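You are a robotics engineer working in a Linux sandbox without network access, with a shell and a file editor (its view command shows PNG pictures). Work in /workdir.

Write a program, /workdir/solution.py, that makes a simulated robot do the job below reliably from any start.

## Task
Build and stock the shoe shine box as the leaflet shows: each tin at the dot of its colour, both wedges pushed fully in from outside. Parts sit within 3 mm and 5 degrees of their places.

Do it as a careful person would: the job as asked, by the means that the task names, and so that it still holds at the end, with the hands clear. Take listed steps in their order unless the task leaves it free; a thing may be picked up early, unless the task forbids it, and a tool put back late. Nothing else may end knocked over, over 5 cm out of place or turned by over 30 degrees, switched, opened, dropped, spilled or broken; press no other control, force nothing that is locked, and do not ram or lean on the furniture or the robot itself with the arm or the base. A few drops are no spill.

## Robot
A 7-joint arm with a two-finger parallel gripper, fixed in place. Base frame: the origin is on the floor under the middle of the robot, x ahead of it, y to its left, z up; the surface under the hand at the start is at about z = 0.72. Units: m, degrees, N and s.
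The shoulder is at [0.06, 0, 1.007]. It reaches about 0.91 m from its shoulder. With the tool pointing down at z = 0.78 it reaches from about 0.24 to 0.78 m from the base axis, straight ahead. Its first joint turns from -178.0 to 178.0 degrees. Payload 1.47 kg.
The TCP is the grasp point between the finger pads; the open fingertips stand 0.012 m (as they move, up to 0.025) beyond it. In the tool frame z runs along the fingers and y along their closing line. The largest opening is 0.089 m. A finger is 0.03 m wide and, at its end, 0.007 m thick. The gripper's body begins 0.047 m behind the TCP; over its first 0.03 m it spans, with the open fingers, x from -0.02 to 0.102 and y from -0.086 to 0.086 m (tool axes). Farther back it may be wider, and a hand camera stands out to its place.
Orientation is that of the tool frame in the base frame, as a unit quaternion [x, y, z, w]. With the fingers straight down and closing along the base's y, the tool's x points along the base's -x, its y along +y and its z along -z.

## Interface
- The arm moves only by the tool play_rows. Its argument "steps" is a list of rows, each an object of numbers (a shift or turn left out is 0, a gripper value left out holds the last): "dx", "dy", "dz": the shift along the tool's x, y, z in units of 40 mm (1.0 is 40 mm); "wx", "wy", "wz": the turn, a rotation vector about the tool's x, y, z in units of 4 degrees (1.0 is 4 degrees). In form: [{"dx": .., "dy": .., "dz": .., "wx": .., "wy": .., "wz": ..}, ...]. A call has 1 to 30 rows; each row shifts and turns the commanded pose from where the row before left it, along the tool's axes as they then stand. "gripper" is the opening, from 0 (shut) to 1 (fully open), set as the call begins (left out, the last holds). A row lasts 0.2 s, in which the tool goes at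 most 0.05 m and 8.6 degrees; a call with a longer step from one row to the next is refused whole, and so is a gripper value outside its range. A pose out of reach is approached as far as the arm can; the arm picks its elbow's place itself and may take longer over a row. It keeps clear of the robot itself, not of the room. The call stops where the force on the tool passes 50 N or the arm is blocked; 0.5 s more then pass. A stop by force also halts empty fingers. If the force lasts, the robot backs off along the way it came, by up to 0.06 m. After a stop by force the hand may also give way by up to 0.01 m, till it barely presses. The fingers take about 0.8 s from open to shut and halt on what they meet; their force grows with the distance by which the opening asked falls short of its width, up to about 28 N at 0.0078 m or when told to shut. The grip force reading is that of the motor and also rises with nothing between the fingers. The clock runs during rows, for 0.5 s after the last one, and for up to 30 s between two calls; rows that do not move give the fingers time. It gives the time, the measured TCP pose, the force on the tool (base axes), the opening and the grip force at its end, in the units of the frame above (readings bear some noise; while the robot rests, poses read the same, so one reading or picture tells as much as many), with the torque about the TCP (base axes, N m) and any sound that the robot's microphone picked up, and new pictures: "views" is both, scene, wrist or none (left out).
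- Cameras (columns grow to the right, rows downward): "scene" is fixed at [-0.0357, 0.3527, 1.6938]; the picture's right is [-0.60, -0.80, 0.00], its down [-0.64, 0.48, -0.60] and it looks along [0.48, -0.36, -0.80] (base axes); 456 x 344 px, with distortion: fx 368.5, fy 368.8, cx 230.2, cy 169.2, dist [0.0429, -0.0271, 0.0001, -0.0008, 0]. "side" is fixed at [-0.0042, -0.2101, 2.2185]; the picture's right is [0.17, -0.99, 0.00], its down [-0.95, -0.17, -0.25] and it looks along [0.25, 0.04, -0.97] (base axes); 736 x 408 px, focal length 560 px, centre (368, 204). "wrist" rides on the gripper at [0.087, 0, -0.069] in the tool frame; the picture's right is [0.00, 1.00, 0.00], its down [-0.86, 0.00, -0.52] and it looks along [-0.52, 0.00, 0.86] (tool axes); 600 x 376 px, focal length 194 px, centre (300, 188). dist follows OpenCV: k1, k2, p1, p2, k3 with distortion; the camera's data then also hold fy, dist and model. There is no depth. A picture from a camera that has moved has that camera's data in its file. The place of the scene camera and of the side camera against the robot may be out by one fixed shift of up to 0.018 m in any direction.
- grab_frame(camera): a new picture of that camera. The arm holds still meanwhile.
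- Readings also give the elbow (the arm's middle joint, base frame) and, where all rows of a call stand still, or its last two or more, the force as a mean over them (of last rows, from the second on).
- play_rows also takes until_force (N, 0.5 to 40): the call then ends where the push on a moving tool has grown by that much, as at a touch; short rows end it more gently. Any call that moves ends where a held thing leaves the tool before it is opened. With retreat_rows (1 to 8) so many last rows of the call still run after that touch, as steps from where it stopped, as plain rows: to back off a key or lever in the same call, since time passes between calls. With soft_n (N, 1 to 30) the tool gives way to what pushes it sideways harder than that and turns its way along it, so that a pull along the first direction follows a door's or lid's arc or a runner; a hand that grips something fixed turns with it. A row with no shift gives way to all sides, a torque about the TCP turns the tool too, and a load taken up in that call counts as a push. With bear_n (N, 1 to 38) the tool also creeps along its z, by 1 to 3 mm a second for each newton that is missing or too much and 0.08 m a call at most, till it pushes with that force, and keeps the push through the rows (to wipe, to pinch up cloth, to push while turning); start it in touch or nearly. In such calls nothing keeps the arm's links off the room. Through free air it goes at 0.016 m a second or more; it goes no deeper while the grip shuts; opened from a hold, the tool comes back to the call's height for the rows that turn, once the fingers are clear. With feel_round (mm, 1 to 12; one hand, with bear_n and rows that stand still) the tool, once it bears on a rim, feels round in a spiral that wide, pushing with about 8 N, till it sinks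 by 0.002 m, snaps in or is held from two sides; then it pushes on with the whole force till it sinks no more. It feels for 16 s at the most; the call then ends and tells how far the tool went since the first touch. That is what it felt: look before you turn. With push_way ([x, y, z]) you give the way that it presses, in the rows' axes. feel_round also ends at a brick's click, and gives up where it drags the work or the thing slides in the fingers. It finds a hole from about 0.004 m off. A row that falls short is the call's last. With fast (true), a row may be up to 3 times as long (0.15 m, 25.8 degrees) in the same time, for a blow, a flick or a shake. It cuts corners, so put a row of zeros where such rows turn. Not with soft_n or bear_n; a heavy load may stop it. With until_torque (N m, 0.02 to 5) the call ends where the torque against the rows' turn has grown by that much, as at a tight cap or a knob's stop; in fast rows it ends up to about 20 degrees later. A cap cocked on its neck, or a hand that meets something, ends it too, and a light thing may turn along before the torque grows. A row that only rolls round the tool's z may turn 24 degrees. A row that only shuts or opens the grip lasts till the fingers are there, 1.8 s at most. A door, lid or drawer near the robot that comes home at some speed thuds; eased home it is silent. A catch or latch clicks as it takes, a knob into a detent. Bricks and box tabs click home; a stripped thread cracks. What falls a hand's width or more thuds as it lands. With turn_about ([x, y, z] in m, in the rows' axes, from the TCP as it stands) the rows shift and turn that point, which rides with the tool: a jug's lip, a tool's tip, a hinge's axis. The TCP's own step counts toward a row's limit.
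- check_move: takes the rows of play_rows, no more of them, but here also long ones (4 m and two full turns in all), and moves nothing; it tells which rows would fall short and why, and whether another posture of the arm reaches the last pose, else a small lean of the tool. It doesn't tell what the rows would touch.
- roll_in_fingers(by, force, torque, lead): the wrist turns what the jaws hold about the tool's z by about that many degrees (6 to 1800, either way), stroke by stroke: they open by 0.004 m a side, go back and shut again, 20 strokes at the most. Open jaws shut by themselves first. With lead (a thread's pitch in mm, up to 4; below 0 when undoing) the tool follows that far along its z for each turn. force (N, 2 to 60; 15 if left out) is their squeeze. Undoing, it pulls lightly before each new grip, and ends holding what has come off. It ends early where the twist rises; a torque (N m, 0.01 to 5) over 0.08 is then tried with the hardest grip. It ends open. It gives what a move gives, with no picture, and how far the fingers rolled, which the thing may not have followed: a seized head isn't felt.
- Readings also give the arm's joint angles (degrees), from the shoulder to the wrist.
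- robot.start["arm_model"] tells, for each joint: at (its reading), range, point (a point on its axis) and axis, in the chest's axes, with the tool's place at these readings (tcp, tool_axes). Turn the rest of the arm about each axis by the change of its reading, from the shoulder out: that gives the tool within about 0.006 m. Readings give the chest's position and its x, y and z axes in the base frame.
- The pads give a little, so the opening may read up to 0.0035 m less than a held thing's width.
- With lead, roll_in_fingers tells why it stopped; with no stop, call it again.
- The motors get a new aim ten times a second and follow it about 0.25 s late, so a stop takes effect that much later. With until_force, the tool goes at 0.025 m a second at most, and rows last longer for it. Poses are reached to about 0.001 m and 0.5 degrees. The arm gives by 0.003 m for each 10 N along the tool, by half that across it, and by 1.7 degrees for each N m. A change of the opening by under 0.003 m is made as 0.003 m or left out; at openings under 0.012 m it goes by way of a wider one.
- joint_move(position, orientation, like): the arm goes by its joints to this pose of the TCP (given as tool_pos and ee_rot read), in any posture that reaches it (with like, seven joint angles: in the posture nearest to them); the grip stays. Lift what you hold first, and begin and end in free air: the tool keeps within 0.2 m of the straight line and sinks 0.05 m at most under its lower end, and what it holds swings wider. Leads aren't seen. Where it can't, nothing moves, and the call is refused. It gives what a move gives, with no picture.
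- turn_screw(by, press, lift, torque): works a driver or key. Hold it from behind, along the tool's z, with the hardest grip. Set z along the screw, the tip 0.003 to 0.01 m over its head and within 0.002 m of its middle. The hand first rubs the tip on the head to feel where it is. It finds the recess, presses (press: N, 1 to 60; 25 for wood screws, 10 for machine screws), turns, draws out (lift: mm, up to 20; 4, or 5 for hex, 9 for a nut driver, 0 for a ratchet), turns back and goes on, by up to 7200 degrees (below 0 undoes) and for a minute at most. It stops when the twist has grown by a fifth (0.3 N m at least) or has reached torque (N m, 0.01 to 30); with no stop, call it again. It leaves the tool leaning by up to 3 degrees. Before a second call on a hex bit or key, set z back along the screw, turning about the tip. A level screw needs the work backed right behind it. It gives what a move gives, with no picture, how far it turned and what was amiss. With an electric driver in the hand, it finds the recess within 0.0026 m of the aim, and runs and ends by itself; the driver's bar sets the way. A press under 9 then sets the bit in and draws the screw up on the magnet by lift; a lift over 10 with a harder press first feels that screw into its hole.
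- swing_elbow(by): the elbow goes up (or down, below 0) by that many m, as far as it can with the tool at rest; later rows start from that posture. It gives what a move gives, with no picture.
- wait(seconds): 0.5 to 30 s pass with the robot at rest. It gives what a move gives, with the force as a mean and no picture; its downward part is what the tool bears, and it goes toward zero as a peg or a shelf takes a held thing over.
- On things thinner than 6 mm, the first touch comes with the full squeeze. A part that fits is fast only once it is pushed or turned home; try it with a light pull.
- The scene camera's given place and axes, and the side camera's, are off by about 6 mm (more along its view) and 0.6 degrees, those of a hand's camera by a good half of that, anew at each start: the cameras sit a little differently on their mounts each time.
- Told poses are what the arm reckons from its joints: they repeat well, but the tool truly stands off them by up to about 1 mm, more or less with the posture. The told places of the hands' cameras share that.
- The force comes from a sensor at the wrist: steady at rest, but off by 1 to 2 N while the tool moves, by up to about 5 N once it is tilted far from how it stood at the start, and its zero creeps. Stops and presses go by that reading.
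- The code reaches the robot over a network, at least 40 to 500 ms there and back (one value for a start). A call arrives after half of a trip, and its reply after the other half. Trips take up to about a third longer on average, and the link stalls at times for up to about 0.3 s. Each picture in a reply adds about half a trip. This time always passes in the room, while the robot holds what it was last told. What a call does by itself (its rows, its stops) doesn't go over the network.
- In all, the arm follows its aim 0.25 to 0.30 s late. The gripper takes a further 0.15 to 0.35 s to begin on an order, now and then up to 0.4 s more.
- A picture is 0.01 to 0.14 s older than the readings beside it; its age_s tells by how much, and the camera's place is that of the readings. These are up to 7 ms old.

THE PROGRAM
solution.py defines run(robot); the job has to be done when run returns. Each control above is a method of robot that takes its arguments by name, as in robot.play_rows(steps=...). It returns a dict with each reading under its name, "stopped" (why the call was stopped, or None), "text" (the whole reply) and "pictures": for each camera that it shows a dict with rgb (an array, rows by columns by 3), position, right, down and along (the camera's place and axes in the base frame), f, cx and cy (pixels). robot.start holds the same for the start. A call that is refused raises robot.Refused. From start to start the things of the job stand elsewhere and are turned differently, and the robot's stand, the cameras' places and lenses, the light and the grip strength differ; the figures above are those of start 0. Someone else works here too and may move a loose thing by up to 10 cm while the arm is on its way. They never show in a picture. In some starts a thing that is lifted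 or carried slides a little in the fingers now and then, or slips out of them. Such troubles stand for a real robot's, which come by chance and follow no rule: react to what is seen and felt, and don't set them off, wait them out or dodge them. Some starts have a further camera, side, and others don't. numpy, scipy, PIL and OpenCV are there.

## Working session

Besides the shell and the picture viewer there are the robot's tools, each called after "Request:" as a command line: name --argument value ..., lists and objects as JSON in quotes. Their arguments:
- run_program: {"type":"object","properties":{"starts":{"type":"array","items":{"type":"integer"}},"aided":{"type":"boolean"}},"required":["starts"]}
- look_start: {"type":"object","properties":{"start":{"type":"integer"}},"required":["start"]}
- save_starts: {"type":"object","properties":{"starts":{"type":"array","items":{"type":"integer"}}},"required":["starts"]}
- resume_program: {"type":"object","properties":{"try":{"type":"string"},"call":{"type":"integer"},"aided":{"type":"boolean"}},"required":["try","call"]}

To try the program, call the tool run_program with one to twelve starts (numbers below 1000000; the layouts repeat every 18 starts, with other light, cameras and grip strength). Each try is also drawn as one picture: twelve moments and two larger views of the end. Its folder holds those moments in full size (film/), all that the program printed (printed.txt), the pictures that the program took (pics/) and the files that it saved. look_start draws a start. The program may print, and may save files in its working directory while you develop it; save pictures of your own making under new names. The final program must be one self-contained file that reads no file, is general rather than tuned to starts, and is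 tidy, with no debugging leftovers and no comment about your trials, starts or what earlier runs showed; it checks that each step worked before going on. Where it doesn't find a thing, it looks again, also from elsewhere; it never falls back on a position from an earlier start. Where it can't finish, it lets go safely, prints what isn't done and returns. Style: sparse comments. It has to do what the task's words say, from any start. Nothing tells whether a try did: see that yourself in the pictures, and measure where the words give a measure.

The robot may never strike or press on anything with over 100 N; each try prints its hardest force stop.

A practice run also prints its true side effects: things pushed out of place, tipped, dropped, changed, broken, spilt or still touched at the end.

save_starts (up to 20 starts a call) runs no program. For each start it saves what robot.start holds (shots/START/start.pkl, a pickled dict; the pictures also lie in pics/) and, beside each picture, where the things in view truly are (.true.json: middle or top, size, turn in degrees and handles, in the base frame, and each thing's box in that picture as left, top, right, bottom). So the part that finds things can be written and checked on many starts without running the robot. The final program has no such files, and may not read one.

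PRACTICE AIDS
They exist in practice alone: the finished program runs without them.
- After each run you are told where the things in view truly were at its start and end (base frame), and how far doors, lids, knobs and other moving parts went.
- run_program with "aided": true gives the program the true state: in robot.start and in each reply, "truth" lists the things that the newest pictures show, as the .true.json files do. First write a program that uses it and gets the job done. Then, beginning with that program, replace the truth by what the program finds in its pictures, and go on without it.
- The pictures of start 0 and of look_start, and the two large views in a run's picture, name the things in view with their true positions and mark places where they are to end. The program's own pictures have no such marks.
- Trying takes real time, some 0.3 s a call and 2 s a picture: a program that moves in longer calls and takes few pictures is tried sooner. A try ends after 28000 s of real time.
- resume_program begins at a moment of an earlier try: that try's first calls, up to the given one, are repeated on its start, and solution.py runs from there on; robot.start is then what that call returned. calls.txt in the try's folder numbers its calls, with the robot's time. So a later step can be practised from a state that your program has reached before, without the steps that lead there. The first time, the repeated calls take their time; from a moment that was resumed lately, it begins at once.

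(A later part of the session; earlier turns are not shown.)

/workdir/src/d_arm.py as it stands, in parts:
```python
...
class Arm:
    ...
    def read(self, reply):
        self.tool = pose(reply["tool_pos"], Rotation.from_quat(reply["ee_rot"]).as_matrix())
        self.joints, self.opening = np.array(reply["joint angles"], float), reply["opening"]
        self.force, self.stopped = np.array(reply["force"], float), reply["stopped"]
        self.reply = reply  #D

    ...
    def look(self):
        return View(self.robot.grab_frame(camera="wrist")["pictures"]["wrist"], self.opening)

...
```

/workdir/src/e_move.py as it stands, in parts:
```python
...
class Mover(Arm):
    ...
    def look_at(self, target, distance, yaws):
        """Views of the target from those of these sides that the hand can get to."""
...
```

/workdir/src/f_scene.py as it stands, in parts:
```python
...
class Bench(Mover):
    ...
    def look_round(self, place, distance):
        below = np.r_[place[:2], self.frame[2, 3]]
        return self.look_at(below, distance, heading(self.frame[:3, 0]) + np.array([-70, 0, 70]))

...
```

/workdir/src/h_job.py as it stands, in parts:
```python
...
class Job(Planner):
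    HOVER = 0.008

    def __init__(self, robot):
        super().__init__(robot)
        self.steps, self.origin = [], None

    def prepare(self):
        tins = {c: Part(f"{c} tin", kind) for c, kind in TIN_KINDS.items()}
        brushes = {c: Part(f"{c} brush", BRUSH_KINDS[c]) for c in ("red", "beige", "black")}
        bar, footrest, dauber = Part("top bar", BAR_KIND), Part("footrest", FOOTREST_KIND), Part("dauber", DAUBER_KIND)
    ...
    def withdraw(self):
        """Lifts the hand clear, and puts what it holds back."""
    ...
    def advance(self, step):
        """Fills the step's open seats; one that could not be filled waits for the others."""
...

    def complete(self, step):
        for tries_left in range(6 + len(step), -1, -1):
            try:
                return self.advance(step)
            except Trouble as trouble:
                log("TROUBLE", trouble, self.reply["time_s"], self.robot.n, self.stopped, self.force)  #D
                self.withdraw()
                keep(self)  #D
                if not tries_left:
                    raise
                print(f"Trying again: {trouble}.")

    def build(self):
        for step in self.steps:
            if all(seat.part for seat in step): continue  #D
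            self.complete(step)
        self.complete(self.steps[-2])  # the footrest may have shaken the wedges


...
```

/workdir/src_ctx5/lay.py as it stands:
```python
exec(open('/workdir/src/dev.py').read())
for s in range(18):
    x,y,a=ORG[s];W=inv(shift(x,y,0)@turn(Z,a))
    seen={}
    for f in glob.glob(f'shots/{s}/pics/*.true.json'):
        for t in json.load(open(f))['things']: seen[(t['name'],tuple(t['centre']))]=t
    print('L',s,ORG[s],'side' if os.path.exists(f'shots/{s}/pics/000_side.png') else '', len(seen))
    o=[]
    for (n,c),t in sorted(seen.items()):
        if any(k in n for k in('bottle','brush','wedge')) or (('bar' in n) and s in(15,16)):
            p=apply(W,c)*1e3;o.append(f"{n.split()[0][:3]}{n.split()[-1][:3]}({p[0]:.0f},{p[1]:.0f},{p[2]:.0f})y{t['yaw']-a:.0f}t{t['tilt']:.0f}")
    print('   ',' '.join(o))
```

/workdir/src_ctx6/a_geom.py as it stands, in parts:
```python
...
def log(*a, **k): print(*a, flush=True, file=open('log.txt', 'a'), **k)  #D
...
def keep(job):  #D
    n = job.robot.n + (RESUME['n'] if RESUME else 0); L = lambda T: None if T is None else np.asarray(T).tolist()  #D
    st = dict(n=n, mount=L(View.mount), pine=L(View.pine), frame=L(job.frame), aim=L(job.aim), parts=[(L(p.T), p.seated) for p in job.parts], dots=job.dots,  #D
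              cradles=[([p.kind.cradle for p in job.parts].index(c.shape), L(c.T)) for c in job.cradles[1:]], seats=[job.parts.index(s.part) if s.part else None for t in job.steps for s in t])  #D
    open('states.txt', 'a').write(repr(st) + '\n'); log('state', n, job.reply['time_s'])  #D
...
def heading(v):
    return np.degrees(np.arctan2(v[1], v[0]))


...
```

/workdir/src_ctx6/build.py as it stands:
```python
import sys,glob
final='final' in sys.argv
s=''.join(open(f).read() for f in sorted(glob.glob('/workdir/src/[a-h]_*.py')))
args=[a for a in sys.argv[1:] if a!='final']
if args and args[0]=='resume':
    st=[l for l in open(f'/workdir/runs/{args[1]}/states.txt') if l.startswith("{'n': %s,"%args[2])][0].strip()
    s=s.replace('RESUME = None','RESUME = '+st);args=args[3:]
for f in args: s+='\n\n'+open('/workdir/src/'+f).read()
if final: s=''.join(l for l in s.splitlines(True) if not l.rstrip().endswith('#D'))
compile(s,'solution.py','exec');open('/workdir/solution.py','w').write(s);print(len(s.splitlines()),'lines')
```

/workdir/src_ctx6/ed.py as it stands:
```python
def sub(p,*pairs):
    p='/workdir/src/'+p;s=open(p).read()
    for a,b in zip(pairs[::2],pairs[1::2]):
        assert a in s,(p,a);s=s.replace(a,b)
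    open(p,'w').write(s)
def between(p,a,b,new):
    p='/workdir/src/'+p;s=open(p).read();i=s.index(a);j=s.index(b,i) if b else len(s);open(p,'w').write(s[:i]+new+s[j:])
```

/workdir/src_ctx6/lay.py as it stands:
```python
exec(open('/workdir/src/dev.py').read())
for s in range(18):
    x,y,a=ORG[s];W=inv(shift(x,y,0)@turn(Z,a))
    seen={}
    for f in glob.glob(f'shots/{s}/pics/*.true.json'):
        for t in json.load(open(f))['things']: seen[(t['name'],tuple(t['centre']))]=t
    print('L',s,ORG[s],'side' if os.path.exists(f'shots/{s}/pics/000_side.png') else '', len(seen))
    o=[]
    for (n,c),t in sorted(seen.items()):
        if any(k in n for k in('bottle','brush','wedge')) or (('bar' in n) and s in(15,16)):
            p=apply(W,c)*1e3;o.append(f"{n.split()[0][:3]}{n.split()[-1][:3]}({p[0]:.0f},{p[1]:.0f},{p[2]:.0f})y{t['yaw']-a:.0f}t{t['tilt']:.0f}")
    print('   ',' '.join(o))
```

```bash
cd /workdir && cat src/g_grasp.py && sed -n 1,400p src/c_see.py | grep -n "def \|class " 
```

```text
# ---------------------------------------------------------------- planning grips

# The tool's pose is given in the part's frame after the spin. The fingers may shut by slack more than the width.
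Grip = namedtuple("Grip", "spin tool width slack")
# With no stop, the part goes to its seat.
Move = namedtuple("Move", "grip stop spin")


def remoteness(points):
    return np.abs(np.linalg.norm((points - SHOULDER)[..., :2], axis=-1) - 0.48)


def holds(part):
    """Tool poses in reach, square to the part or not, in which the pads get hold of it, with their widths; firmest first."""
    skin, normals = apply(part.T, part.shape.skin) - part.centre, part.shape.normal @ part.T[:3, :3].T
    found = []
    for yaw, lean, roll in itertools.product(range(0, 180, 12), range(-48, 49, 12), range(-24, 25, 12)):
        axes = (turn(Z, yaw) @ turn(Y, lean) @ turn(X, roll) @ DOWN)[:3, :3]
        local, facing = skin @ axes, np.outer((-1, 1), normals @ axes[:, 1]).clip(0, 1) ** 6
        for aside, depth in itertools.product(np.linspace(-1, 1, 21) * (part.shape.radius + 0.008), (0.004, 0.007, 0.012, 0.02)):
            under = np.abs(local[:, 0] - aside) < 0.0155
            tip = local[under, 2].min(initial=1) + depth
            between = under & (local[:, 2] < tip)
            if between.any():
                points = local[between]
                sides = np.array([[points[:, 1].min()], [points[:, 1].max()]])
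                touch = facing[:, between] * np.exp(-np.abs(points[:, 1] - sides) / 0.004) + 1e-9
                area, width = touch.sum(1).min() * part.shape.grain ** 2, np.ptp(sides)
                skew = angle(np.diff(touch @ points / touch.sum(1, keepdims=True), axis=0)[0], Y)
                if area > 20 * MM ** 2 and 0.006 < width < 0.075 and skew < 25:
                    tool = pose(part.centre, axes) @ shift(aside, sides.mean(), tip - finger_reach(width))
                    cost = (skew / 15) ** 2 + (lean / 45) ** 2 + min(2, (aside / 0.03) ** 2) + abs(aside) / 0.05 - np.log(min(area, 250 * MM ** 2))
                    found += [(cost, tool @ turn(Z, side), width) for side in (0, 180)]
    found.sort(key=lambda hold: hold[0])
    return [hold[1:] for hold, joints in zip(found, postures([hold[1] for hold in found])) if not np.isnan(joints[0])]


class Site:
    """A pose in which a part lies or is to lie, and the grips with which the hand can take it or leave it there.

    The part comes in along way, over the length run. The fingers open by play.
    """
    BACK = 0.04

    def __init__(self, bench, part, T, way=-Z, run=0.0, play=PLAY):
        self.bench, self.part, self.T, self.way, self.run, self.play, self.tried = bench, part, T, way, run, play, {}
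        self.obstacles = bench.standing(part) + bench.cradles + bench.fixtures
        self.tools = T @ part.kind.spins[:, None] @ part.kind.grips[0]
        reach = finger_reach(part.kind.grips[1])
        across, level, down = np.moveaxis(np.abs(self.tools[..., 2, :3]), -1, 0)
        lowest = self.tools[..., 2, 3] - reach * down - 0.0155 * across - part.kind.grips[1] / 2 * level
        housing = self.tools[..., 2, 3] + 0.047 * down - 0.05 * level - 0.02 * across
        fair = (self.tools[..., 2, 2] < 0.05) & (lowest > Body("", part.shape, T).bottom - 0.008) & (housing > TABLE_HEIGHT + 0.01)
        joints = postures(self.tools[fair])
        strain = np.maximum(0, 1 - np.minimum(joints - JOINT_LIMITS[:, 0], JOINT_LIMITS[:, 1] - joints)[:, [1, 3, 5, 6]] / 20)
        lean = np.degrees(np.arccos(down[fair].clip(0, 1)))
        cost = ((lean / 34) ** 2 + (np.maximum(0, lean - 55) / 10) ** 2 + (level[fair] / 0.25) ** 2 + (strain ** 2).sum(1)
                + np.abs(joints[:, 6]) / 400 + np.abs(joints[:, 4]) / 200)
        self.costs = np.full(fair.shape, np.inf)
        self.costs[fair] = np.nan_to_num(cost, nan=np.inf)
        self.least = self.costs.min(0)

    def room(self, tool, width, limit=0.005):
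        """The free distance around the hand on its ways in and out, up to the limit; none if out of reach."""
        def narrowed(limit, *movers):
            for a, b in itertools.product(movers, self.obstacles):
                limit = a.gap(b, limit) if limit > MM else 0
            return limit

        limit = narrowed(limit, *(Body("hand", hand_shape(width + wider), tool) for wider in (self.play, 0)))
        if limit > MM:
            ends = [tool @ shift(z=-self.BACK), pose(-self.run * self.way) @ tool]
            joints = postures([tool] + [shift(z=rise) @ T for T in ends for rise in (0, 0.06, 0.12)])
            if np.isnan(joints).any() or np.ptp(joints, axis=0).max() > 60:
                return 0
            limit = min(limit, narrowed(0.015, forearm_at(tool, joints[0])) - 0.01)
            limit = narrowed(limit, *(Body("hand", hand_shape(width + self.play), T) for T in ends + [(tool + ends[0]) / 2]))
        return limit

    def best(self, grip):
        """The least cost of that grip here, and the spin of the part that has it."""
        if grip not in self.tried:
            self.tried[grip] = np.inf, None
            for spin in np.argsort(self.costs[:, grip])[:10]:
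                if self.costs[spin, grip] < self.tried[grip][0]:
                    self.bench.effort += 1
                    room = self.room(self.tools[spin, grip], self.part.kind.grips[1][grip])
                    cost = self.costs[spin, grip] + ((0.005 - room) / 0.003) ** 2
                    if room > 1.2 * MM and cost < self.tried[grip][0]:
                        self.tried[grip] = cost, self.part.kind.spins[spin]
            self.least[grip] = self.tried[grip][0]
        return self.tried[grip]

    def move_to(self, goal, grip):
        tools, widths, _ = self.part.kind.grips
        return Move(Grip(self.best(grip)[1], tools[grip], widths[grip], 0.004), None if goal.run else goal.T, goal.best(grip)[1])


class Planner(Bench):
    """Finds a grip that takes a part to its seat, or to a free spot from which another grip does."""
    effort = 0

    def pair(self, start, goal, effort):
        """The best grip for both sites and its cost, as far as that many tries tell."""
        kind, best, last = start.part.kind, (np.inf, None), self.effort + effort
        bounds = start.least + goal.least + kind.grips[2]
        for grip in np.argsort(bounds).tolist():
            if bounds[grip] >= best[0] or self.effort > last:
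                break
            if not kind.admits(grip):
                start.least[grip] = goal.least[grip] = np.inf
            elif start.best(grip)[0] < np.inf:
                cost = start.best(grip)[0] + goal.best(grip)[0] + kind.grips[2][grip]
                best = min(best, (cost, grip), key=lambda c: c[0])
        return best

    def openness(self, part, points):
        """How far the points are from the other things, as seen from above."""
        taken = np.vstack([apply(b.T, b.shape.probes) for b in self.standing(part) + self.cradles])
        return KDTree(taken[:, :2]).query(points[..., :2])[0]

    def stops(self, part, rests, count=3):
        """Poses on free spots of the mat in which the part stays where it is put."""
        (x0, y0, _), (x1, y1, height) = MAT.bounds
        xs, ys = np.arange(x0 + 0.01, x1 - 0.005, 0.01), np.arange(y0 + 0.01, y1 - 0.005, 0.01)
        spots = box(xs, ys, [height])
        places = apply(self.frame, spots)
        free = self.openness(part, places).reshape(len(xs), len(ys))
        remote = remoteness(places) + 0.3 * np.linalg.norm(places - part.centre, axis=1)
        for rest, period, _ in rests:
            for yaw in range(0, period, 30):
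                T = turn(Z, yaw) @ rest
                cells = np.round(apply(T, part.shape.probes)[:, :2] / 0.01).astype(int)
                middle = np.abs(cells).max(0)
                footprint = np.zeros(2 * middle + 1, bool)
                footprint[tuple((cells + middle).T)] = True
                clear = ndimage.minimum_filter(free, footprint=footprint, mode="constant").ravel()
                merit = np.where(clear > 0.018, np.minimum(clear, 0.09) - 0.2 * remote, -np.inf)
                for _ in range(count):
                    if merit.max() > -np.inf:
                        spot = spots[merit.argmax()]
                        merit[np.linalg.norm(spots - spot, axis=1) < 0.09] = -np.inf
                        yield self.frame @ pose(spot) @ T

    def perches(self, part):
        bodies = [Body(part.name, part.shape, self.plate.T @ perch) for perch in part.kind.perches]
        return [body.T for body in bodies if all(body.gap(other, 0) > -0.002 for other in self.standing(part))]

    def plan_aside(self, part, ghosts):
        """If the part would be hard to take with these bodies in place, a move that gets it out of their way."""
        def shut_in(T):
            site = Site(self, part, T)
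            site.obstacles += ghosts
            return site

        here = shut_in(part.T)
        cost = self.pair(here, here, 300)[0]
        if cost > 8:
            start = Site(self, part, part.T)
            beside = [pose(d * self.frame[:3, 0]) @ part.T for d in (0.013, 0.02)] if part.kind is BAR_KIND else []
            for places in (beside, self.stops(part, part.kind.steady[:1])):
                moves = [(*self.pair(start, goal, 60), goal) for goal in map(shut_in, places)]
                least, grip, goal = min(moves + [(np.inf, None, None)], key=lambda move: move[0])
                log('aside', part.name, cost, least, len(moves))  #D
                if least < 8:
                    break
            if least < cost - 3:
                return start.move_to(goal, grip)
        return None

    def plan(self, part, seat):
        """The first move on the cheapest way to the seat; None if there is no way."""
        start = Site(self, part, part.T)
        sites = [start, seat]
        direct = self.pair(start, seat, 600)
        if direct[0] > 8:
            sites += [Site(self, part, T) for T in [*self.stops(part, part.kind.steady), *self.perches(part)]]
        costs = np.array([[(a.least + b.least + part.kind.grips[2]).min() + 2 for b in sites] for a in sites])
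        costs[0, 1], grips = direct[0] + 2, {(0, 1): direct[1]}
        last = self.effort + 8000
        while self.effort < last:
            lengths, before = dijkstra(costs, indices=0, return_predecessors=True)
            if lengths[1] == np.inf:
                break
            way = [1]
            while way[0]:
                way.insert(0, int(before[way[0]]))
            untried = [move for move in zip(way, way[1:]) if move not in grips]
            if not untried:
                log('plan', part.name, way, round(lengths[1], 2), 'effort', self.effort - last + 8000, len(sites))  #D
                return start.move_to(sites[way[1]], grips[0, way[1]])
            (a, b), self.effort = untried[0], self.effort + 1
            cost, grips[a, b] = self.pair(sites[a], sites[b], 150)
            costs[a, b] = cost + 2
            costs = self.raise_bounds(costs, sites, grips, (a, b))
        return None

    @staticmethod
    def raise_bounds(costs, sites, grips, changed):
        for i in changed:
            for j, other in enumerate(sites):
                bound = (sites[i].least + other.least + other.part.kind.grips[2]).min() + 2
                for move in {(i, j), (j, i)} - set(grips):
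                    costs[move] = bound
        return costs

    def plan_rescue(self, part):
        """A move by whatever hold the pads can get: into the open, and as near to a steady rest as the hand can turn the part."""
        kind, here = part.kind, Site(self, part, part.T)
        grips = [Grip(AS_IS, inv(part.T) @ tool, width, width - 0.003) for tool, width in holds(part)]
        tools = np.reshape([grip.tool for grip in grips], (-1, 4, 4))

        @lru_cache(None)
        def free(i):
            return here.room(part.T @ tools[i], grips[i].width) > 1.2 * MM and kind.clears(tools[i], grips[i].width)

        rests = [rest for rest, *_ in kind.steady] + [kind.tipped(rest, part.T) for rest, *_ in kind.steady]
        rests += [kind.resting(pose(axes=(inv(self.frame) @ part.T)[:3, :3]), 0)]
        choices = [sorted(self.stops(part, [(rest, 360, 1)]), key=lambda T: -self.openness(part, apply(T, part.shape.corners)).min())
                   for rest in rests] + [[T] for T in self.perches(part)]
        for stops in filter(None, choices):
            spin = max(kind.spins, key=lambda spin: stops[0][2, :3] @ spin[:3, :3] @ part.T[2, :3])
            _, level, down = (stops[0] @ spin @ tools)[:, 2, :3].T
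            for i in itertools.islice(filter(free, np.flatnonzero((down < -0.55) & (np.abs(level) < 0.5))), 60):
                for T in stops:
                    if here.room(T @ spin @ tools[i], grips[i].width) > 2 * MM:
                        return Move(grips[i], T, spin)
        return None
8:class View:
13:    def __init__(self, picture, opening):
21:    def T(self):
25:    def eye(self):
28:    def project(self, points, T=None):
32:    def sample(self, image, pixels):
36:    def shows(self, points, others=(), hand_slack=2 * MM):
44:    def colours(self, points):
47:    def skin(self, shape, T, others):
54:    def outline(self, shape, T, others=()):
67:    def find_edges(self, pixels, normals, colours, two_sided, reach):
87:    def match(self, shape, T, others, reach):
96:def fit(shape, T, views, loose, others=(), reaches=(6, 4, 2.5, 2), axes=np.eye(3)):
108:    def placed(x):
113:    def errors(x):
142:def likeness(linear, colour):
151:def colour_fit(shape, T, views, others):
162:def bristle_fit(shape, T, views, others):
175:def best_views(shape, T, views, others):
184:class Scan:
188:    def __init__(self, views, frame, xs, ys, ground, pitch=2.5 * MM):
196:    def past_hand(view):
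203:    def make_layer(self, height):
220:    def map_of(self, height, key):
229:    def gathered(self, points, maps):
239:    def vacant(self, bodies):
246:    def candidates(self, shape, rest, period, count, taken=()):
```

```bash
cd /workdir && cp -r src src_ctx7 && head -30 src/a_geom.py && sed -n 175,272p src/c_see.py && grep -n "#D" src/a_geom.py src/b_shapes.py src/c_see.py | cut -c1-220
```

```text
"""Builds and stocks the shoe shine box. Shapes are given in mm, everything else in m and degrees."""
import itertools
from collections import namedtuple
from functools import cached_property, lru_cache

import cv2
import numpy as np
from scipy import ndimage
from scipy.sparse.csgraph import dijkstra
from scipy.spatial import ConvexHull, KDTree
from scipy.spatial.transform import Rotation

import time  #D
np.set_printoptions(precision=2, suppress=True, linewidth=200)  #D
def log(*a, **k): print(*a, flush=True, file=open('log.txt', 'a'), **k)  #D
def show(T): return '(%s)' % ' '.join('%.1f' % v for v in np.r_[T[:3, 3] * 1e3, np.degrees(rotvec(T))])  #D
import pickle  #D
def dump(job, tag, part, T, view): pickle.dump((tag, part.name, T, view.told, job.opening, View.mount, View.pine, [(b.name, b.T) for b in job.standing(part)]), open('dump.pkl', 'ab'))  #D
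RESUME = None  #D
class Counted:  #D
    def __init__(s, r): s.r, s.n, s.start, s.Refused = r, 0, r.start, r.Refused  #D
    def __getattr__(s, k):  #D
        s.n += 1  #D
        return getattr(s.r, k)  #D
def keep(job):  #D
    n = job.robot.n + (RESUME['n'] if RESUME else 0); L = lambda T: None if T is None else np.asarray(T).tolist()  #D
    st = dict(n=n, mount=L(View.mount), pine=L(View.pine), frame=L(job.frame), aim=L(job.aim), parts=[(L(p.T), p.seated) for p in job.parts], dots=job.dots,  #D
              cradles=[([p.kind.cradle for p in job.parts].index(c.shape), L(c.T)) for c in job.cradles[1:]], seats=[job.parts.index(s.part) if s.part else None for t in job.steps for s in t])  #D
    open('states.txt', 'a').write(repr(st) + '\n'); log('state', n, job.reply['time_s'])  #D
def restore(job, parts):  #D
def best_views(shape, T, views, others):
    """Up to four views that show the shape best, and the sum of the shares of it that they show."""
    centre, points = apply(T, shape.centre), apply(T, shape.skin[::max(1, len(shape.skin) // 40)])
    shares = np.array([view.shows(points, others).mean() for view in views])
    merits = shares / [0.1 + np.linalg.norm(view.eye - centre) for view in views]
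    best = [i for i in np.argsort(-merits)[:4] if merits[i] > 0.45 * merits.max()]
    return [views[i] for i in best], shares[best].sum()


class Scan:
    """Views laid onto slices at given heights over the ground. What has that height lines up in all of them."""
    BINS = 12

    def __init__(self, views, frame, xs, ys, ground, pitch=2.5 * MM):
        self.views, self.frame, self.pitch, self.layers = views, frame, pitch, {}
        x, y = np.meshgrid(np.arange(*xs, pitch), np.arange(*ys, pitch), indexing="ij")
        self.grid = np.dstack([x, y, ground(x, y)])
        self.local = [np.float32(np.moveaxis(apply(inv(v.T) @ frame, self.grid), -1, 0)).copy() for v in views]
        self.free = [self.past_hand(v) for v in views]

    @staticmethod
    def past_hand(view):
        rows, columns = view.rgb.shape[:2]
        pixels = np.dstack(np.meshgrid(np.arange(2, columns, 4), np.arange(2, rows, 4))).reshape(-1, 2)
        points = apply(view.T, 0.3 * np.c_[(pixels - view.middle) / view.f, np.ones(len(pixels))])
        free = view.shows(points, hand_slack=4 * MM).reshape(-1, len(range(2, columns, 4)))
        return cv2.resize(np.float32(free), (columns, rows))

    def make_layer(self, height):
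        field, colour, total = 0, 0, 10
        for view, local, free in zip(self.views, self.local, self.free):
            x, y, z = local + np.float32(height * view.T[2, :3, None, None])
            pixels = [float(m) + float(view.f) * p / np.maximum(z, 1e-3) for m, p in zip(view.middle, (x, y))]
            weight = cv2.remap(free, *pixels, cv2.INTER_LINEAR) / (0.03 + x * x + y * y + z * z) ** 3
            tone = np.log(cv2.remap(view.linear, *pixels, cv2.INTER_LINEAR, borderMode=cv2.BORDER_REPLICATE) + 0.012)
            gy, gx = (cv2.Sobel(tone, -1, *d, scale=0.25) for d in ((1, 0), (0, 1)))
            cos, sin = (cv2.transform(p, np.ones((1, 3))) for p in (gy * gy - gx * gx, -2 * gx * gy))
            field = field + np.stack([cos, sin]) * (weight / (cv2.magnitude(cos, sin) + 0.15))
            colour, total = colour + tone * weight[..., None], total + weight
        layer = {"colour": np.maximum(np.exp(colour / total[..., None]) - 0.012, 0)}
        for i, a in enumerate(2 * np.pi * np.arange(self.BINS) / self.BINS):
            edges = np.maximum(field[0] * float(np.cos(a)) + field[1] * float(np.sin(a)), 0) / total
            layer[i] = cv2.blur(cv2.dilate(edges, np.ones((2, 2))), (2, 2), anchor=(0, 0)) + 0.001
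        return layer

    def map_of(self, height, key):
        """The strength of edges of one direction, or the likeness to a colour, at that height."""
        k = round(height / (1.6 * self.pitch))
        if k not in self.layers:
            self.layers[k] = self.make_layer(k * 1.6 * self.pitch)
        if key not in self.layers[k]:
            self.layers[k][key] = likeness(self.layers[k]["colour"], key)
        return self.layers[k][key]

    def gathered(self, points, maps):
        """For every place, the mean of the maps at the points' offsets from it."""
        total = np.zeros(self.grid.shape[:2], np.float32)
        rows, columns = total.shape
        for (i, j), values in zip(np.round(points[:, :2] / self.pitch).astype(int).tolist(), maps):
            if abs(i) < rows and abs(j) < columns:
                total[max(0, -i):rows - max(0, i), max(0, -j):columns - max(0, j)] += \
                    values[max(0, i):rows + min(0, i), max(0, j):columns + min(0, j)]
        return total / max(1, len(points))

    def vacant(self, bodies):
        mask = np.ones(self.grid.shape[:2], np.float32)
        for body in bodies:
            cells = (apply(inv(self.frame) @ body.T, body.shape.corners) - self.grid[0, 0])[:, 1::-1] / self.pitch
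            cv2.fillConvexPoly(mask, cv2.convexHull(np.int32(np.round(cells))), 0.88 if body.shape is PLATE else 0)
        return mask

    def candidates(self, shape, rest, period, count, taken=()):
        """The likeliest poses of the shape, lying as rest says and turned about the vertical."""
        eye = apply(inv(rest), (0.001, 0.001, 5))
        a, b = shape.side_a @ unit(eye), shape.side_b @ unit(eye)
        rim = ((a > 0) != (b > 0)) | (shape.sharp & (a > 0.1) & (b > 0.1))
        rim = np.flatnonzero(rim & (np.abs(shape.tangent @ rest[2, :3]) < 0.65) & ~shape.hides(eye, shape.edge, -0.2 * MM))
        top = (shape.normal @ rest[2, :3] > 0.6) & (shape.colour != "") & ~shape.hides(eye, shape.skin, -0.2 * MM)
        lengthwise = np.abs(shape.tangent[rim] @ rest[0, :3]) > np.abs(shape.tangent[rim] @ rest[1, :3])
        along, across, top = (i[np.linspace(0, len(i) - 1, min(n, len(i))).astype(int)]
                              for i, n in ((rim[lengthwise], 40), (rim[~lengthwise], 40), (np.flatnonzero(top), 16)))
        reach = np.linalg.norm(apply(rest, shape.corners)[:, :2], axis=1).max()
        vacant = self.vacant(taken)
        best, best_yaw = np.zeros((2, *vacant.shape), np.float32)
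        for yaw in np.linspace(0, period, int(np.radians(period) * reach / (2.8 * self.pitch)) + 1, endpoint=False):
            T = turn(Z, yaw) @ rest
            skin = apply(T, shape.skin[top])
            score = 0.15 + self.gathered(skin, [self.map_of(p[2], c) for p, c in zip(skin, shape.colour[top])])
            score *= self.gathered(skin, [vacant] * len(skin)) ** 3
            for group in (along, across):
                points = apply(T, shape.edge[group])
                bins = np.round(heading(T[:3, :3] @ shape.tangent[group].T) / 180 * self.BINS).astype(int) % self.BINS
                score *= np.sqrt(self.gathered(points, [self.map_of(p[2], i) for p, i in zip(points, bins.tolist())]))
            best_yaw[score > best] = yaw
            best = np.maximum(best, score)
        peaks = np.argwhere((best == ndimage.maximum_filter(best, 7)) & (best > 0.1))
        peaks = sorted(map(tuple, peaks), key=lambda p: -best[p])[:count]
        return [(best[p], self.frame @ pose(self.grid[p]) @ turn(Z, best_yaw[p]) @ rest) for p in peaks]
src/a_geom.py:13:import time  #D
src/a_geom.py:14:np.set_printoptions(precision=2, suppress=True, linewidth=200)  #D
src/a_geom.py:15:def log(*a, **k): print(*a, flush=True, file=open('log.txt', 'a'), **k)  #D
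src/a_geom.py:16:def show(T): return '(%s)' % ' '.join('%.1f' % v for v in np.r_[T[:3, 3] * 1e3, np.degrees(rotvec(T))])  #D
src/a_geom.py:17:import pickle  #D
src/a_geom.py:18:def dump(job, tag, part, T, view): pickle.dump((tag, part.name, T, view.told, job.opening, View.mount, View.pine, [(b.name, b.T) for b in job.standing(part)]), open('dump.pkl', 'ab'))  #D
src/a_geom.py:19:RESUME = None  #D
src/a_geom.py:20:class Counted:  #D
src/a_geom.py:21:    def __init__(s, r): s.r, s.n, s.start, s.Refused = r, 0, r.start, r.Refused  #D
src/a_geom.py:22:    def __getattr__(s, k):  #D
src/a_geom.py:23:        s.n += 1  #D
src/a_geom.py:24:        return getattr(s.r, k)  #D
src/a_geom.py:25:def keep(job):  #D
src/a_geom.py:26:    n = job.robot.n + (RESUME['n'] if RESUME else 0); L = lambda T: None if T is None else np.asarray(T).tolist()  #D
src/a_geom.py:27:    st = dict(n=n, mount=L(View.mount), pine=L(View.pine), frame=L(job.frame), aim=L(job.aim), parts=[(L(p.T), p.seated) for p in job.parts], dots=job.dots,  #D
src/a_geom.py:28:              cradles=[([p.kind.cradle for p in job.parts].index(c.shape), L(c.T)) for c in job.cradles[1:]], seats=[job.parts.index(s.part) if s.part else None for t in job.steps for s in t])  #D
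src/a_geom.py:29:    open('states.txt', 'a').write(repr(st) + '\n'); log('state', n, job.reply['time_s'])  #D
src/a_geom.py:30:def restore(job, parts):  #D
src/a_geom.py:31:    job.parts = [job.plate] + parts; View.mount, View.pine = np.array(RESUME['mount']), np.float32(RESUME['pine']); job.settle(np.array(RESUME['parts'][0][0]), STRAYS); job.aim = np.array(RESUME['aim']) 
src/a_geom.py:32:    for p, (T, s) in zip(job.parts, RESUME['parts']): p.T, p.seated = T and np.array(T), s  #D
src/a_geom.py:33:    job.cradles = [Body('cradle', BAR_RESTS, job.frame)] + [Body('cradle', job.parts[i].kind.cradle, np.array(T)) for i, T in RESUME['cradles']]  #D
src/a_geom.py:34:    return RESUME['dots']  #D
```

```bash
cd /workdir && cat src/t18.py src/ed.py && python src/lay.py | head -30
```

```text
import sys,glob,re
for d in sorted(sum([glob.glob('/workdir/runs/%s*'%a) for a in sys.argv[1:]],[])):
    out=[];last=None
    for l in open(d+'/log.txt'):
        w=l.split()
        if not w:continue
        if w[0]=='LETGO':o='\n  DROP '+' '.join(w[1:])
        elif w[0]=='sought':o='?'+l[7:].strip() if 'False' in l else 'F '+re.sub(r'(-?\d+)\.\d(?=[ )])',r'\1',l[7:].strip())
        elif w[0]=='TROUBLE':o='T:'+re.split(r' \d+\.\d',l[8:])[0].replace('the ','').replace(' out of fingers','')[:34]
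        elif w[0]=='state':st=w[1];continue
        elif w[0] in('rescue','STEPFAILED'):o=l.strip()[:28]
        elif w[0]=='put':o='put'
        else:continue
        if o.startswith('T:'):o+='@'+st
        k=re.sub(r'[@\d.]','',o)
        if k in [re.sub(r'[@\d.]','',x) for x in out[-4:]] and not o.startswith('F'):continue
        out.append(o)
    print(d[-7:],' | '.join(out))
def sub(p,*pairs):
    p='/workdir/src/'+p;s=open(p).read()
    for a,b in zip(pairs[::2],pairs[1::2]):
        assert a in s,(p,a);s=s.replace(a,b)
    open(p,'w').write(s)
def between(p,a,b,new):
    p='/workdir/src/'+p;s=open(p).read();i=s.index(a);j=s.index(b,i) if b else len(s);open(p,'w').write(s[:i]+new+s[j:])
L 0 (0.44, -0.07, 0) side 16
    beibru(-45,-365,746)y-86t0 blabru(-115,-365,746)y-94t0 darwed(-166,318,739)y-21t0 darwed(-125,-268,739)y-90t0 whibot(39,-447,768)y143t0 whibot(68,-354,768)y59t0
L 1 (0.396, 0.298, 45) side 16
    beibru(-124,-463,745)y-128t9 blabru(-128,-337,746)y111t0 darwed(-174,239,739)y-44t0 darwed(-124,-107,739)y-95t0 whibot(139,-305,768)y-215t0 whibot(49,-486,734)y132t90
L 2 (0.326, 0.368, 45) side 16
    beibru(-13,-424,746)y-164t0 blabru(-116,-365,746)y-94t0 darwed(-193,146,730)y97t0 darwed(-102,-245,739)y-164t0 whibot(83,-416,768)y81t0 whibot(176,-494,735)y-175t90
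L 3 (0.432, 0.262, 45) side 16
    beibru(9,-400,746)y-23t0 blabru(-126,-420,746)y-139t0 darwed(-177,257,739)y44t0 darwed(-134,-94,739)y2t0 whibot(-117,-254,768)y17t0 whibot(-58,-259,768)y-13t0
L 4 (0.396, 0.368, 45) side 16
    beibru(30,-441,746)y129t0 blabru(-131,-368,746)y-157t0 darwed(-96,305,739)y19t0 darwed(-27,-263,739)y66t0 whibot(3,-351,768)y-82t0 whibot(114,-306,768)y-91t0
L 5 (0.44, -0.17, 0) side 16
    beibru(-63,-333,746)y97t0 blabru(34,-352,746)y110t0 darwed(-171,299,739)y66t0 darwed(-121,-284,739)y-77t0 whibot(-126,-120,768)y-148t0 whibot(-79,-501,753)y-66t56
L 6 (0.466, 0.298, 45) side 16
    beibru(-45,-366,746)y-86t0 blabru(-128,-421,746)y135t0 darwed(-113,129,739)y-89t0 darwed(80,-317,739)y-152t0 whibot(-130,-330,768)y-12t0 whibot(38,-445,768)y-66t0
L 7 (0.432, 0.404, 45) side 16
    beibru(24,-315,746)y-167t0 blabru(-127,-453,746)y-100t7 darwed(-94,241,739)y-195t0 darwed(-126,-66,739)y-91t0 whibot(-100,-326,768)y-92t0 whibot(58,-427,768)y-136t0
L 8 (0.432, 0.262, 45) side 16
    beibru(-36,-428,746)y-77t0 blabru(-116,-365,746)y-94t0 darwed(-177,242,739)y-6t0 darwed(-119,-158,739)y-75t0 whibot(-70,-271,768)y-83t0 whibot(117,-411,768)y-166t0
L 9 (0.44, 0.03, 0) side 16
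    beibru(-20,-447,746)y144t0 blabru(-62,-333,746)y-92t0 darwed(-185,296,733)y170t90 darwed(-125,-268,739)y-90t0 whibot(13,-311,768)y-103t0 whibot(96,-440,768)y123t0
L 10 (0.432, 0.332, 45) side 16
    beibru(144,-489,736)y-175t86 blabru(-114,-441,746)y-176t0 darwed(-140,161,739)y-158t0 darwed(-68,-273,739)y-117t0 whibot(-129,-354,768)y-61t0 whibot(78,-341,768)y-182t0
L 11 (0.44, -0.12, 0) side 16
    beibru(-67,-368,746)y-172t0 blabru(22,-485,736)y3t86 darwed(-185,278,733)y177t90 darwed(-41,-270,739)y-57t0 whibot(109,-307,768)y-41t0 whibot(117,-436,768)y-142t0
L 12 (0.466, 0.368, 45) side 16
    beibru(-134,-95,746)y103t0 blabru(34,-366,746)y95t0 darwed(-166,308,739)y-197t0 darwed(-105,-284,739)y28t0 whibot(-58,-491,737)y19t86 whibot(47,-492,735)y-21t90
L 13 (0.44, -0.02, 0) side 16
    beibru(-135,-442,746)y-21t0 blabru(-130,-354,746)y12t0 darwed(-163,145,739)y24t0 darwed(-62,-292,739)y158t0 whibot(-75,-236,768)y98t0 whibot(1,-369,768)y-158t0
L 14 (0.44, 0.03, 0) side 16
    beibru(8,-350,746)y134t0 blabru(-129,-457,746)y63t10 darwed(-130,-124,739)y86t0 darwed(-128,238,739)y-169t0 whibot(-33,-252,768)y104t0 whibot(134,-421,768)y-8t0
```

```bash
cd /workdir && python - <<'E'
exec(open('/workdir/src/ed.py').read())
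sub('f_scene.py','return self.look_at(below, distance, heading(self.frame[:3, 0]) + np.array([-70, 0, 70]))','return self.look_at(below, distance, heading(self.frame[:3, 0]) + np.array([-70, 0, 70])) or [self.look()]')
between('h_job.py','    def complete(self, step):','    def build(self):','''    def complete(self, step):
        """Works at the step till it is done, or till too much has gone wrong with no further seat filled."""
        troubles = Counter()
        while True:
            try:
                return self.advance(step)
            except Trouble as trouble:
                log("TROUBLE", trouble, self.reply["time_s"], self.robot.n, self.stopped, self.force)  #D
                self.withdraw()
                keep(self)  #D
                open_seats = sum(seat.part is None for seat in step)
                troubles[open_seats] += 1
                if troubles[open_seats] > self.TRIES + open_seats:
                    raise
                print(f"Trying again: {trouble}.")

''')
sub('h_job.py','    HOVER = 0.008\n','    HOVER, TRIES = 0.008, 7\n')
sub('a_geom.py','from collections import namedtuple','from collections import Counter, namedtuple')
E
python src/build.py
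```

```text
1806 lines
```

Request:
run_program --starts '[93,94,95,96,98,99,100,101,102,104]'

```text
start 93: the program ran to its end; ended at 1042 s after 565 calls; force stops 0; side effects: none; picture: runs/018_start93/film.png
truly, at the start (base frame, m): pine end panel middle [0.307, 0.506, 0.807], turned -45.0 degrees; dark side slat middle [0.29, 0.403, 0.748], turned 45.0 degrees; dark wedge middle [0.125, 0.318, 0.739], turned 89.0 degrees; black buffing brush middle [0.64, -0.123, 0.746], turned -94.0 degrees; white cream bottle middle [0.529, 0.0, 0.768], turned 62.0 degrees; pine end panel middle [0.675, 0.138, 0.807], turned -45.0 degrees; dark side slat middle [0.573, 0.12, 0.748], turned 45.0 degrees; dark wedge middle [0.404, 0.101, 0.739], turned 47.0 degrees; beige buffing brush middle [0.721, -0.014, 0.746], turned 22.0 degrees; white cream bottle middle [0.574, 0.038, 0.768], turned 32.0 degrees; black polish tin middle [0.219, 0.523, 0.757], turned -121.0 degrees; brown polish tin middle [0.283, 0.587, 0.757], turned -121.0 degrees; red polish tin middle [0.177, 0.566, 0.757], turned -121.0 degrees; blue polish tin middle [0.24, 0.629, 0.757], turned -121.0 degrees; round polish dauber middle [0.774, 0.096, 0.777], turned -45.0 degrees; pine top bar middle [0.532, 0.362, 0.748], turned -45.0 degrees
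truly, at the end (base frame, m): pine end panel middle [0.33, 0.355, 0.815], turned -45.0 degrees; dark side slat middle [0.377, 0.207, 0.792], turned -45.0 degrees; dark wedge middle [0.331, 0.354, 0.878], turned 136.0 degrees; black buffing brush middle [0.353, 0.285, 0.754], turned -45.0 degrees; white cream bottle middle [0.525, 0.212, 0.776], turned 59.0 degrees; pine end panel middle [0.525, 0.161, 0.815], turned -45.0 degrees; dark side slat middle [0.478, 0.309, 0.792], turned -45.0 degrees; dark wedge middle [0.525, 0.161, 0.878], turned -45.0 degrees; beige buffing brush middle [0.43, 0.209, 0.754], turned -45.0 degrees; white cream bottle middle [0.493, 0.245, 0.776], turned 61.0 degrees; black polish tin middle [0.378, 0.355, 0.765], turned -134.0 degrees; brown polish tin middle [0.404, 0.33, 0.765], turned -134.0 degrees; red polish tin middle [0.429, 0.303, 0.765], turned -134.0 degrees; blue polish tin middle [0.455, 0.277, 0.765], turned -134.0 degrees; round polish dauber middle [0.484, 0.161, 0.785], turned 90.0 degrees; pine top bar middle [0.428, 0.258, 0.867], turned -45.0 degrees
Trying again: the end panel slipped out of the fingers.
Trying again: the footrest slipped out of the fingers.
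The box is built and stocked.

start 94: the simulator could not run this start; take another

start 95: the program ran to its end; ended at 1105 s after 511 calls; force stops 0; side effects: none; picture: runs/018_start95/film.png
truly, at the start (base frame, m): pine end panel middle [0.525, 0.09, 0.807], turned -90.0 degrees; dark side slat middle [0.44, 0.03, 0.748], turned 0.0 degrees; dark wedge middle [0.269, 0.129, 0.739], turned 66.0 degrees; black buffing brush middle [0.474, -0.522, 0.746], turned 110.0 degrees; white cream bottle middle [0.361, -0.671, 0.753], turned -66.0 degrees; pine end panel middle [0.525, -0.43, 0.807], turned -90.0 degrees; dark side slat middle [0.44, -0.37, 0.748], turned 0.0 degrees; dark wedge middle [0.319, -0.454, 0.739], turned -77.0 degrees; beige buffing brush middle [0.377, -0.503, 0.746], turned 97.0 degrees; white cream bottle middle [0.314, -0.29, 0.768], turned -148.0 degrees; black polish tin middle [0.475, 0.165, 0.757], turned -167.0 degrees; brown polish tin middle [0.565, 0.165, 0.757], turned -167.0 degrees; red polish tin middle [0.475, 0.225, 0.757], turned -167.0 degrees; blue polish tin middle [0.565, 0.225, 0.757], turned -167.0 degrees; round polish dauber middle [0.565, -0.53, 0.777], turned -90.0 degrees; pine top bar middle [0.582, -0.17, 0.748], turned -90.0 degrees
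truly, at the end (base frame, m): pine end panel middle [0.435, -0.033, 0.815], turned -90.0 degrees; dark side slat middle [0.363, -0.17, 0.792], turned -90.0 degrees; dark wedge middle [0.435, -0.034, 0.878], turned 90.0 degrees; black buffing brush middle [0.402, -0.099, 0.754], turned 90.0 degrees; white cream bottle middle [0.472, -0.272, 0.776], turned 65.0 degrees; pine end panel middle [0.435, -0.308, 0.815], turned -90.0 degrees; dark side slat middle [0.507, -0.17, 0.792], turned -90.0 degrees; dark wedge middle [0.435, -0.308, 0.878], turned -90.0 degrees; beige buffing brush middle [0.401, -0.206, 0.754], turned 90.0 degrees; white cream bottle middle [0.472, -0.225, 0.776], turned -132.0 degrees; black polish tin middle [0.469, -0.066, 0.765], turned -179.0 degrees; brown polish tin middle [0.468, -0.103, 0.765], turned -179.0 degrees; red polish tin middle [0.468, -0.14, 0.765], turned -179.0 degrees; blue polish tin middle [0.468, -0.176, 0.765], turned -179.0 degrees; round polish dauber middle [0.406, -0.279, 0.785], turned -151.0 degrees; pine top bar middle [0.435, -0.171, 0.867], turned -90.0 degrees
The box is built and stocked.

start 96: the program ran to its end; ended at 1094 s after 543 calls; force stops 0; side effects: none; picture: runs/018_start96/film.png
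truly, at the start (base frame, m): pine end panel middle [0.343, 0.541, 0.807], turned -45.0 degrees; dark side slat middle [0.325, 0.439, 0.748], turned 45.0 degrees; dark wedge middle [0.295, 0.309, 0.739], turned -44.0 degrees; black buffing brush middle [0.673, -0.09, 0.746], turned 180.0 degrees; white cream bottle middle [0.607, -0.027, 0.768], turned 33.0 degrees; pine end panel middle [0.711, 0.174, 0.807], turned -45.0 degrees; dark side slat middle [0.608, 0.156, 0.748], turned 45.0 degrees; dark wedge middle [0.747, 0.13, 0.739], turned -107.0 degrees; beige buffing brush middle [0.693, 0.007, 0.746], turned -41.0 degrees; white cream bottle middle [0.808, 0.01, 0.768], turned -21.0 degrees; black polish tin middle [0.254, 0.559, 0.757], turned -129.0 degrees; brown polish tin middle [0.318, 0.622, 0.757], turned -129.0 degrees; red polish tin middle [0.212, 0.601, 0.757], turned -129.0 degrees; blue polish tin middle [0.276, 0.665, 0.757], turned -129.0 degrees; round polish dauber middle [0.81, 0.131, 0.777], turned -45.0 degrees; pine top bar middle [0.567, 0.398, 0.748], turned -45.0 degrees
truly, at the end (base frame, m): pine end panel middle [0.365, 0.391, 0.815], turned -45.0 degrees; dark side slat middle [0.412, 0.243, 0.792], turned -45.0 degrees; dark wedge middle [0.56, 0.197, 0.878], turned -45.0 degrees; black buffing brush middle [0.388, 0.321, 0.754], turned 135.0 degrees; white cream bottle middle [0.528, 0.281, 0.776], turned 63.0 degrees; pine end panel middle [0.561, 0.197, 0.815], turned -45.0 degrees; dark side slat middle [0.514, 0.345, 0.792], turned -45.0 degrees; dark wedge middle [0.366, 0.391, 0.878], turned 135.0 degrees; beige buffing brush middle [0.464, 0.245, 0.754], turned -45.0 degrees; white cream bottle middle [0.561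, 0.248, 0.776], turned -52.0 degrees; black polish tin middle [0.413, 0.391, 0.765], turned -133.0 degrees; brown polish tin middle [0.439, 0.365, 0.765], turned 45.0 degrees; red polish tin middle [0.466, 0.339, 0.765], turned -133.0 degrees; blue polish tin middle [0.491, 0.313, 0.765], turned 45.0 degrees; round polish dauber middle [0.519, 0.196, 0.785], turned -90.0 degrees; pine top bar middle [0.464, 0.294, 0.867], turned -45.0 degrees
The box is built and stocked.

start 98: the simulator could not run this start; take another

start 99: the program ran to its end; ended at 1214 s after 590 calls; force stops 0; side effects: none; picture: runs/018_start99/film.png
truly, at the start (base frame, m): pine end panel middle [0.525, 0.29, 0.807], turned -90.0 degrees; dark side slat middle [0.44, 0.23, 0.748], turned 0.0 degrees; dark wedge middle [0.255, 0.326, 0.733], turned 170.0 degrees; black buffing brush middle [0.378, -0.303, 0.746], turned -92.0 degrees; white cream bottle middle [0.453, -0.281, 0.768], turned -103.0 degrees; pine end panel middle [0.525, -0.23, 0.807], turned -90.0 degrees; dark side slat middle [0.44, -0.17, 0.748], turned 0.0 degrees; dark wedge middle [0.315, -0.238, 0.739], turned -90.0 degrees; beige buffing brush middle [0.42, -0.417, 0.746], turned 144.0 degrees; white cream bottle middle [0.536, -0.41, 0.768], turned 123.0 degrees; black polish tin middle [0.475, 0.365, 0.757], turned -175.0 degrees; brown polish tin middle [0.565, 0.365, 0.757], turned -175.0 degrees; red polish tin middle [0.475, 0.425, 0.757], turned -175.0 degrees; blue polish tin middle [0.565, 0.425, 0.757], turned -175.0 degrees; round polish dauber middle [0.565, -0.33, 0.777], turned -90.0 degrees; pine top bar middle [0.582, 0.03, 0.748], turned -90.0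 degrees
truly, at the end (base frame, m): pine end panel middle [0.435, 0.168, 0.815], turned -90.0 degrees; dark side slat middle [0.507, 0.03, 0.792], turned 90.0 degrees; dark wedge middle [0.435, -0.107, 0.878], turned -90.0 degrees; black buffing brush middle [0.402, 0.103, 0.754], turned 90.0 degrees; white cream bottle middle [0.472, -0.025, 0.776], turned -88.0 degrees; pine end panel middle [0.435, -0.108, 0.815], turned -90.0 degrees; dark side slat middle [0.363, 0.03, 0.792], turned -90.0 degrees; dark wedge middle [0.435, 0.167, 0.878], turned 90.0 degrees; beige buffing brush middle [0.401, -0.006, 0.754], turned 90.0 degrees; white cream bottle middle [0.472, -0.072, 0.776], turned 109.0 degrees; black polish tin middle [0.469, 0.134, 0.765], turned -178.0 degrees; brown polish tin middle [0.469, 0.097, 0.765], turned -178.0 degrees; red polish tin middle [0.468, 0.06, 0.765], turned -178.0 degrees; blue polish tin middle [0.469, 0.023, 0.765], turned -178.0 degrees; round polish dauber middle [0.405, -0.079, 0.785], turned -74.0 degrees; pine top bar middle [0.436, 0.03, 0.867], turned -90.0 degrees
Trying again: the wedge slipped out of the fingers.
The box is built and stocked.

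start 100: the program ran to its end; ended at 7876 s after 2054 calls; force stops 0; side effects: none; picture: runs/018_start100/film.png
truly, at the start (base frame, m): pine end panel middle [0.307, 0.576, 0.807], turned -45.0 degrees; dark side slat middle [0.29, 0.474, 0.748], turned 45.0 degrees; dark wedge middle [0.219, 0.347, 0.739], turned -113.0 degrees; black buffing brush middle [0.663, -0.06, 0.746], turned -131.0 degrees; white cream bottle middle [0.728, 0.146, 0.768], turned -137.0 degrees; pine end panel middle [0.675, 0.209, 0.807], turned -45.0 degrees; dark side slat middle [0.573, 0.191, 0.748], turned 45.0 degrees; dark wedge middle [0.577, 0.091, 0.739], turned -72.0 degrees; beige buffing brush middle [0.88, 0.089, 0.736], turned -130.0 degrees; white cream bottle middle [0.591, -0.01, 0.768], turned -16.0 degrees; black polish tin middle [0.219, 0.594, 0.757], turned -123.0 degrees; brown polish tin middle [0.283, 0.658, 0.757], turned -123.0 degrees; red polish tin middle [0.177, 0.636, 0.757], turned -123.0 degrees; blue polish tin middle [0.24, 0.7, 0.757], turned -123.0 degrees; round polish dauber middle [0.774, 0.166, 0.777], turned -45.0 degrees; pine top bar middle [0.532, 0.433, 0.748], turned -45.0 degrees
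truly, at the end (base frame, m): pine end panel middle [0.053, 0.6, 0.776], turned -30.0 degrees; dark side slat middle [0.029, 0.565, 0.748], turned 60.0 degrees; dark wedge middle [-0.006, 0.42, 0.739], turned -98.0 degrees; black buffing brush middle [0.531, 0.158, 0.746], turned -113.0 degrees; white cream bottle middle [0.536, 0.36, 0.768], turned -121.0 degrees; pine end panel middle [0.415, 0.467, 0.773], turned -27.0 degrees; dark side slat middle [0.376, 0.362, 0.748], turned 60.0 degrees; dark wedge middle [0.408, 0.269, 0.739], turned -53.0 degrees; beige buffing brush middle [0.88, 0.089, 0.736], turned -130.0 degrees; white cream bottle middle [0.447, 0.182, 0.768], turned -1.0 degrees; black polish tin middle [-0.07, 0.661, 0.757], turned 60.0 degrees; brown polish tin middle [-0.027, 0.738, 0.757], turned 60.0 degrees; red polish tin middle [-0.124, 0.69, 0.757], turned 60.0 degrees; blue polish tin middle [-0.079, 0.767, 0.757], turned 60.0 degrees; round polish dauber middle [0.575, 0.396, 0.777], turned -30.0 degrees; pine top bar middle [0.281, 0.579, 0.748], turned -32.0 degrees
Trying again: the fingers missed the brown tin.
Trying again: the brown tin was not found.
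Trying again: the brown tin was not found.
Trying again: the brown tin was not found.
Trying again: the brown tin was not found.
Trying again: the brown tin was not found.
Trying again: the brown tin was not found.
Trying again: the brown tin was not found.
Trying again: the brown tin was not found.
Trying again: the brown tin was not found.
Trying again: the brown tin was not found.
Stopped: the brown tin was not found. Not fitted: brown tin, black tin, red tin, blue tin, black brush, beige brush, bottle, bottle, dauber, end panel, end panel, slat, slat, top bar, wedge, wedge, footrest.

start 101: the simulator could not run this start; take another

start 102: the simulator could not run this start; take another

start 104: the program ran to its end; ended at 1217 s after 599 calls; force stops 0; side effects: none; picture: runs/018_start104/film.png
truly, at the start (base frame, m): pine end panel middle [0.525, 0.29, 0.807], turned -90.0 degrees; dark side slat middle [0.44, 0.23, 0.748], turned 0.0 degrees; dark wedge middle [0.312, 0.268, 0.739], turned -169.0 degrees; black buffing brush middle [0.311, -0.427, 0.746], turned 63.0 degrees; white cream bottle middle [0.407, -0.222, 0.768], turned 104.0 degrees; pine end panel middle [0.525, -0.23, 0.807], turned -90.0 degrees; dark side slat middle [0.44, -0.17, 0.748], turned 0.0 degrees; dark wedge middle [0.311, -0.094, 0.739], turned 86.0 degrees; beige buffing brush middle [0.448, -0.32, 0.746], turned 134.0 degrees; white cream bottle middle [0.574, -0.391, 0.768], turned -8.0 degrees; black polish tin middle [0.475, 0.365, 0.757], turned -174.0 degrees; brown polish tin middle [0.565, 0.365, 0.757], turned -174.0 degrees; red polish tin middle [0.475, 0.425, 0.757], turned -174.0 degrees; blue polish tin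 middle [0.565, 0.425, 0.757], turned -174.0 degrees; round polish dauber middle [0.565, -0.33, 0.777], turned -90.0 degrees; pine top bar middle [0.582, 0.03, 0.748], turned -90.0 degrees
truly, at the end (base frame, m): pine end panel middle [0.435, 0.168, 0.815], turned -90.0 degrees; dark side slat middle [0.363, 0.031, 0.792], turned -90.0 degrees; dark wedge middle [0.434, 0.168, 0.878], turned 90.0 degrees; black buffing brush middle [0.401, 0.103, 0.754], turned -91.0 degrees; white cream bottle middle [0.472, -0.025, 0.776], turned 134.0 degrees; pine end panel middle [0.435, -0.108, 0.815], turned -90.0 degrees; dark side slat middle [0.507, 0.03, 0.792], turned 90.0 degrees; dark wedge middle [0.435, -0.107, 0.878], turned -91.0 degrees; beige buffing brush middle [0.401, -0.006, 0.754], turned 90.0 degrees; white cream bottle middle [0.472, -0.072, 0.776], turned -38.0 degrees; black polish tin middle [0.468, 0.134, 0.765], turned -179.0 degrees; brown polish tin middle [0.469, 0.097, 0.765], turned -179.0 degrees; red polish tin middle [0.469, 0.06, 0.765], turned -179.0 degrees; blue polish tin middle [0.469, 0.024, 0.765], turned -179.0 degrees; round polish dauber middle [0.405, -0.079, 0.785], turned -75.0 degrees; pine top bar middle [0.435, 0.03, 0.867], turned -90.0 degrees
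Trying again: the footrest is not where it was.
The box is built and stocked.
```

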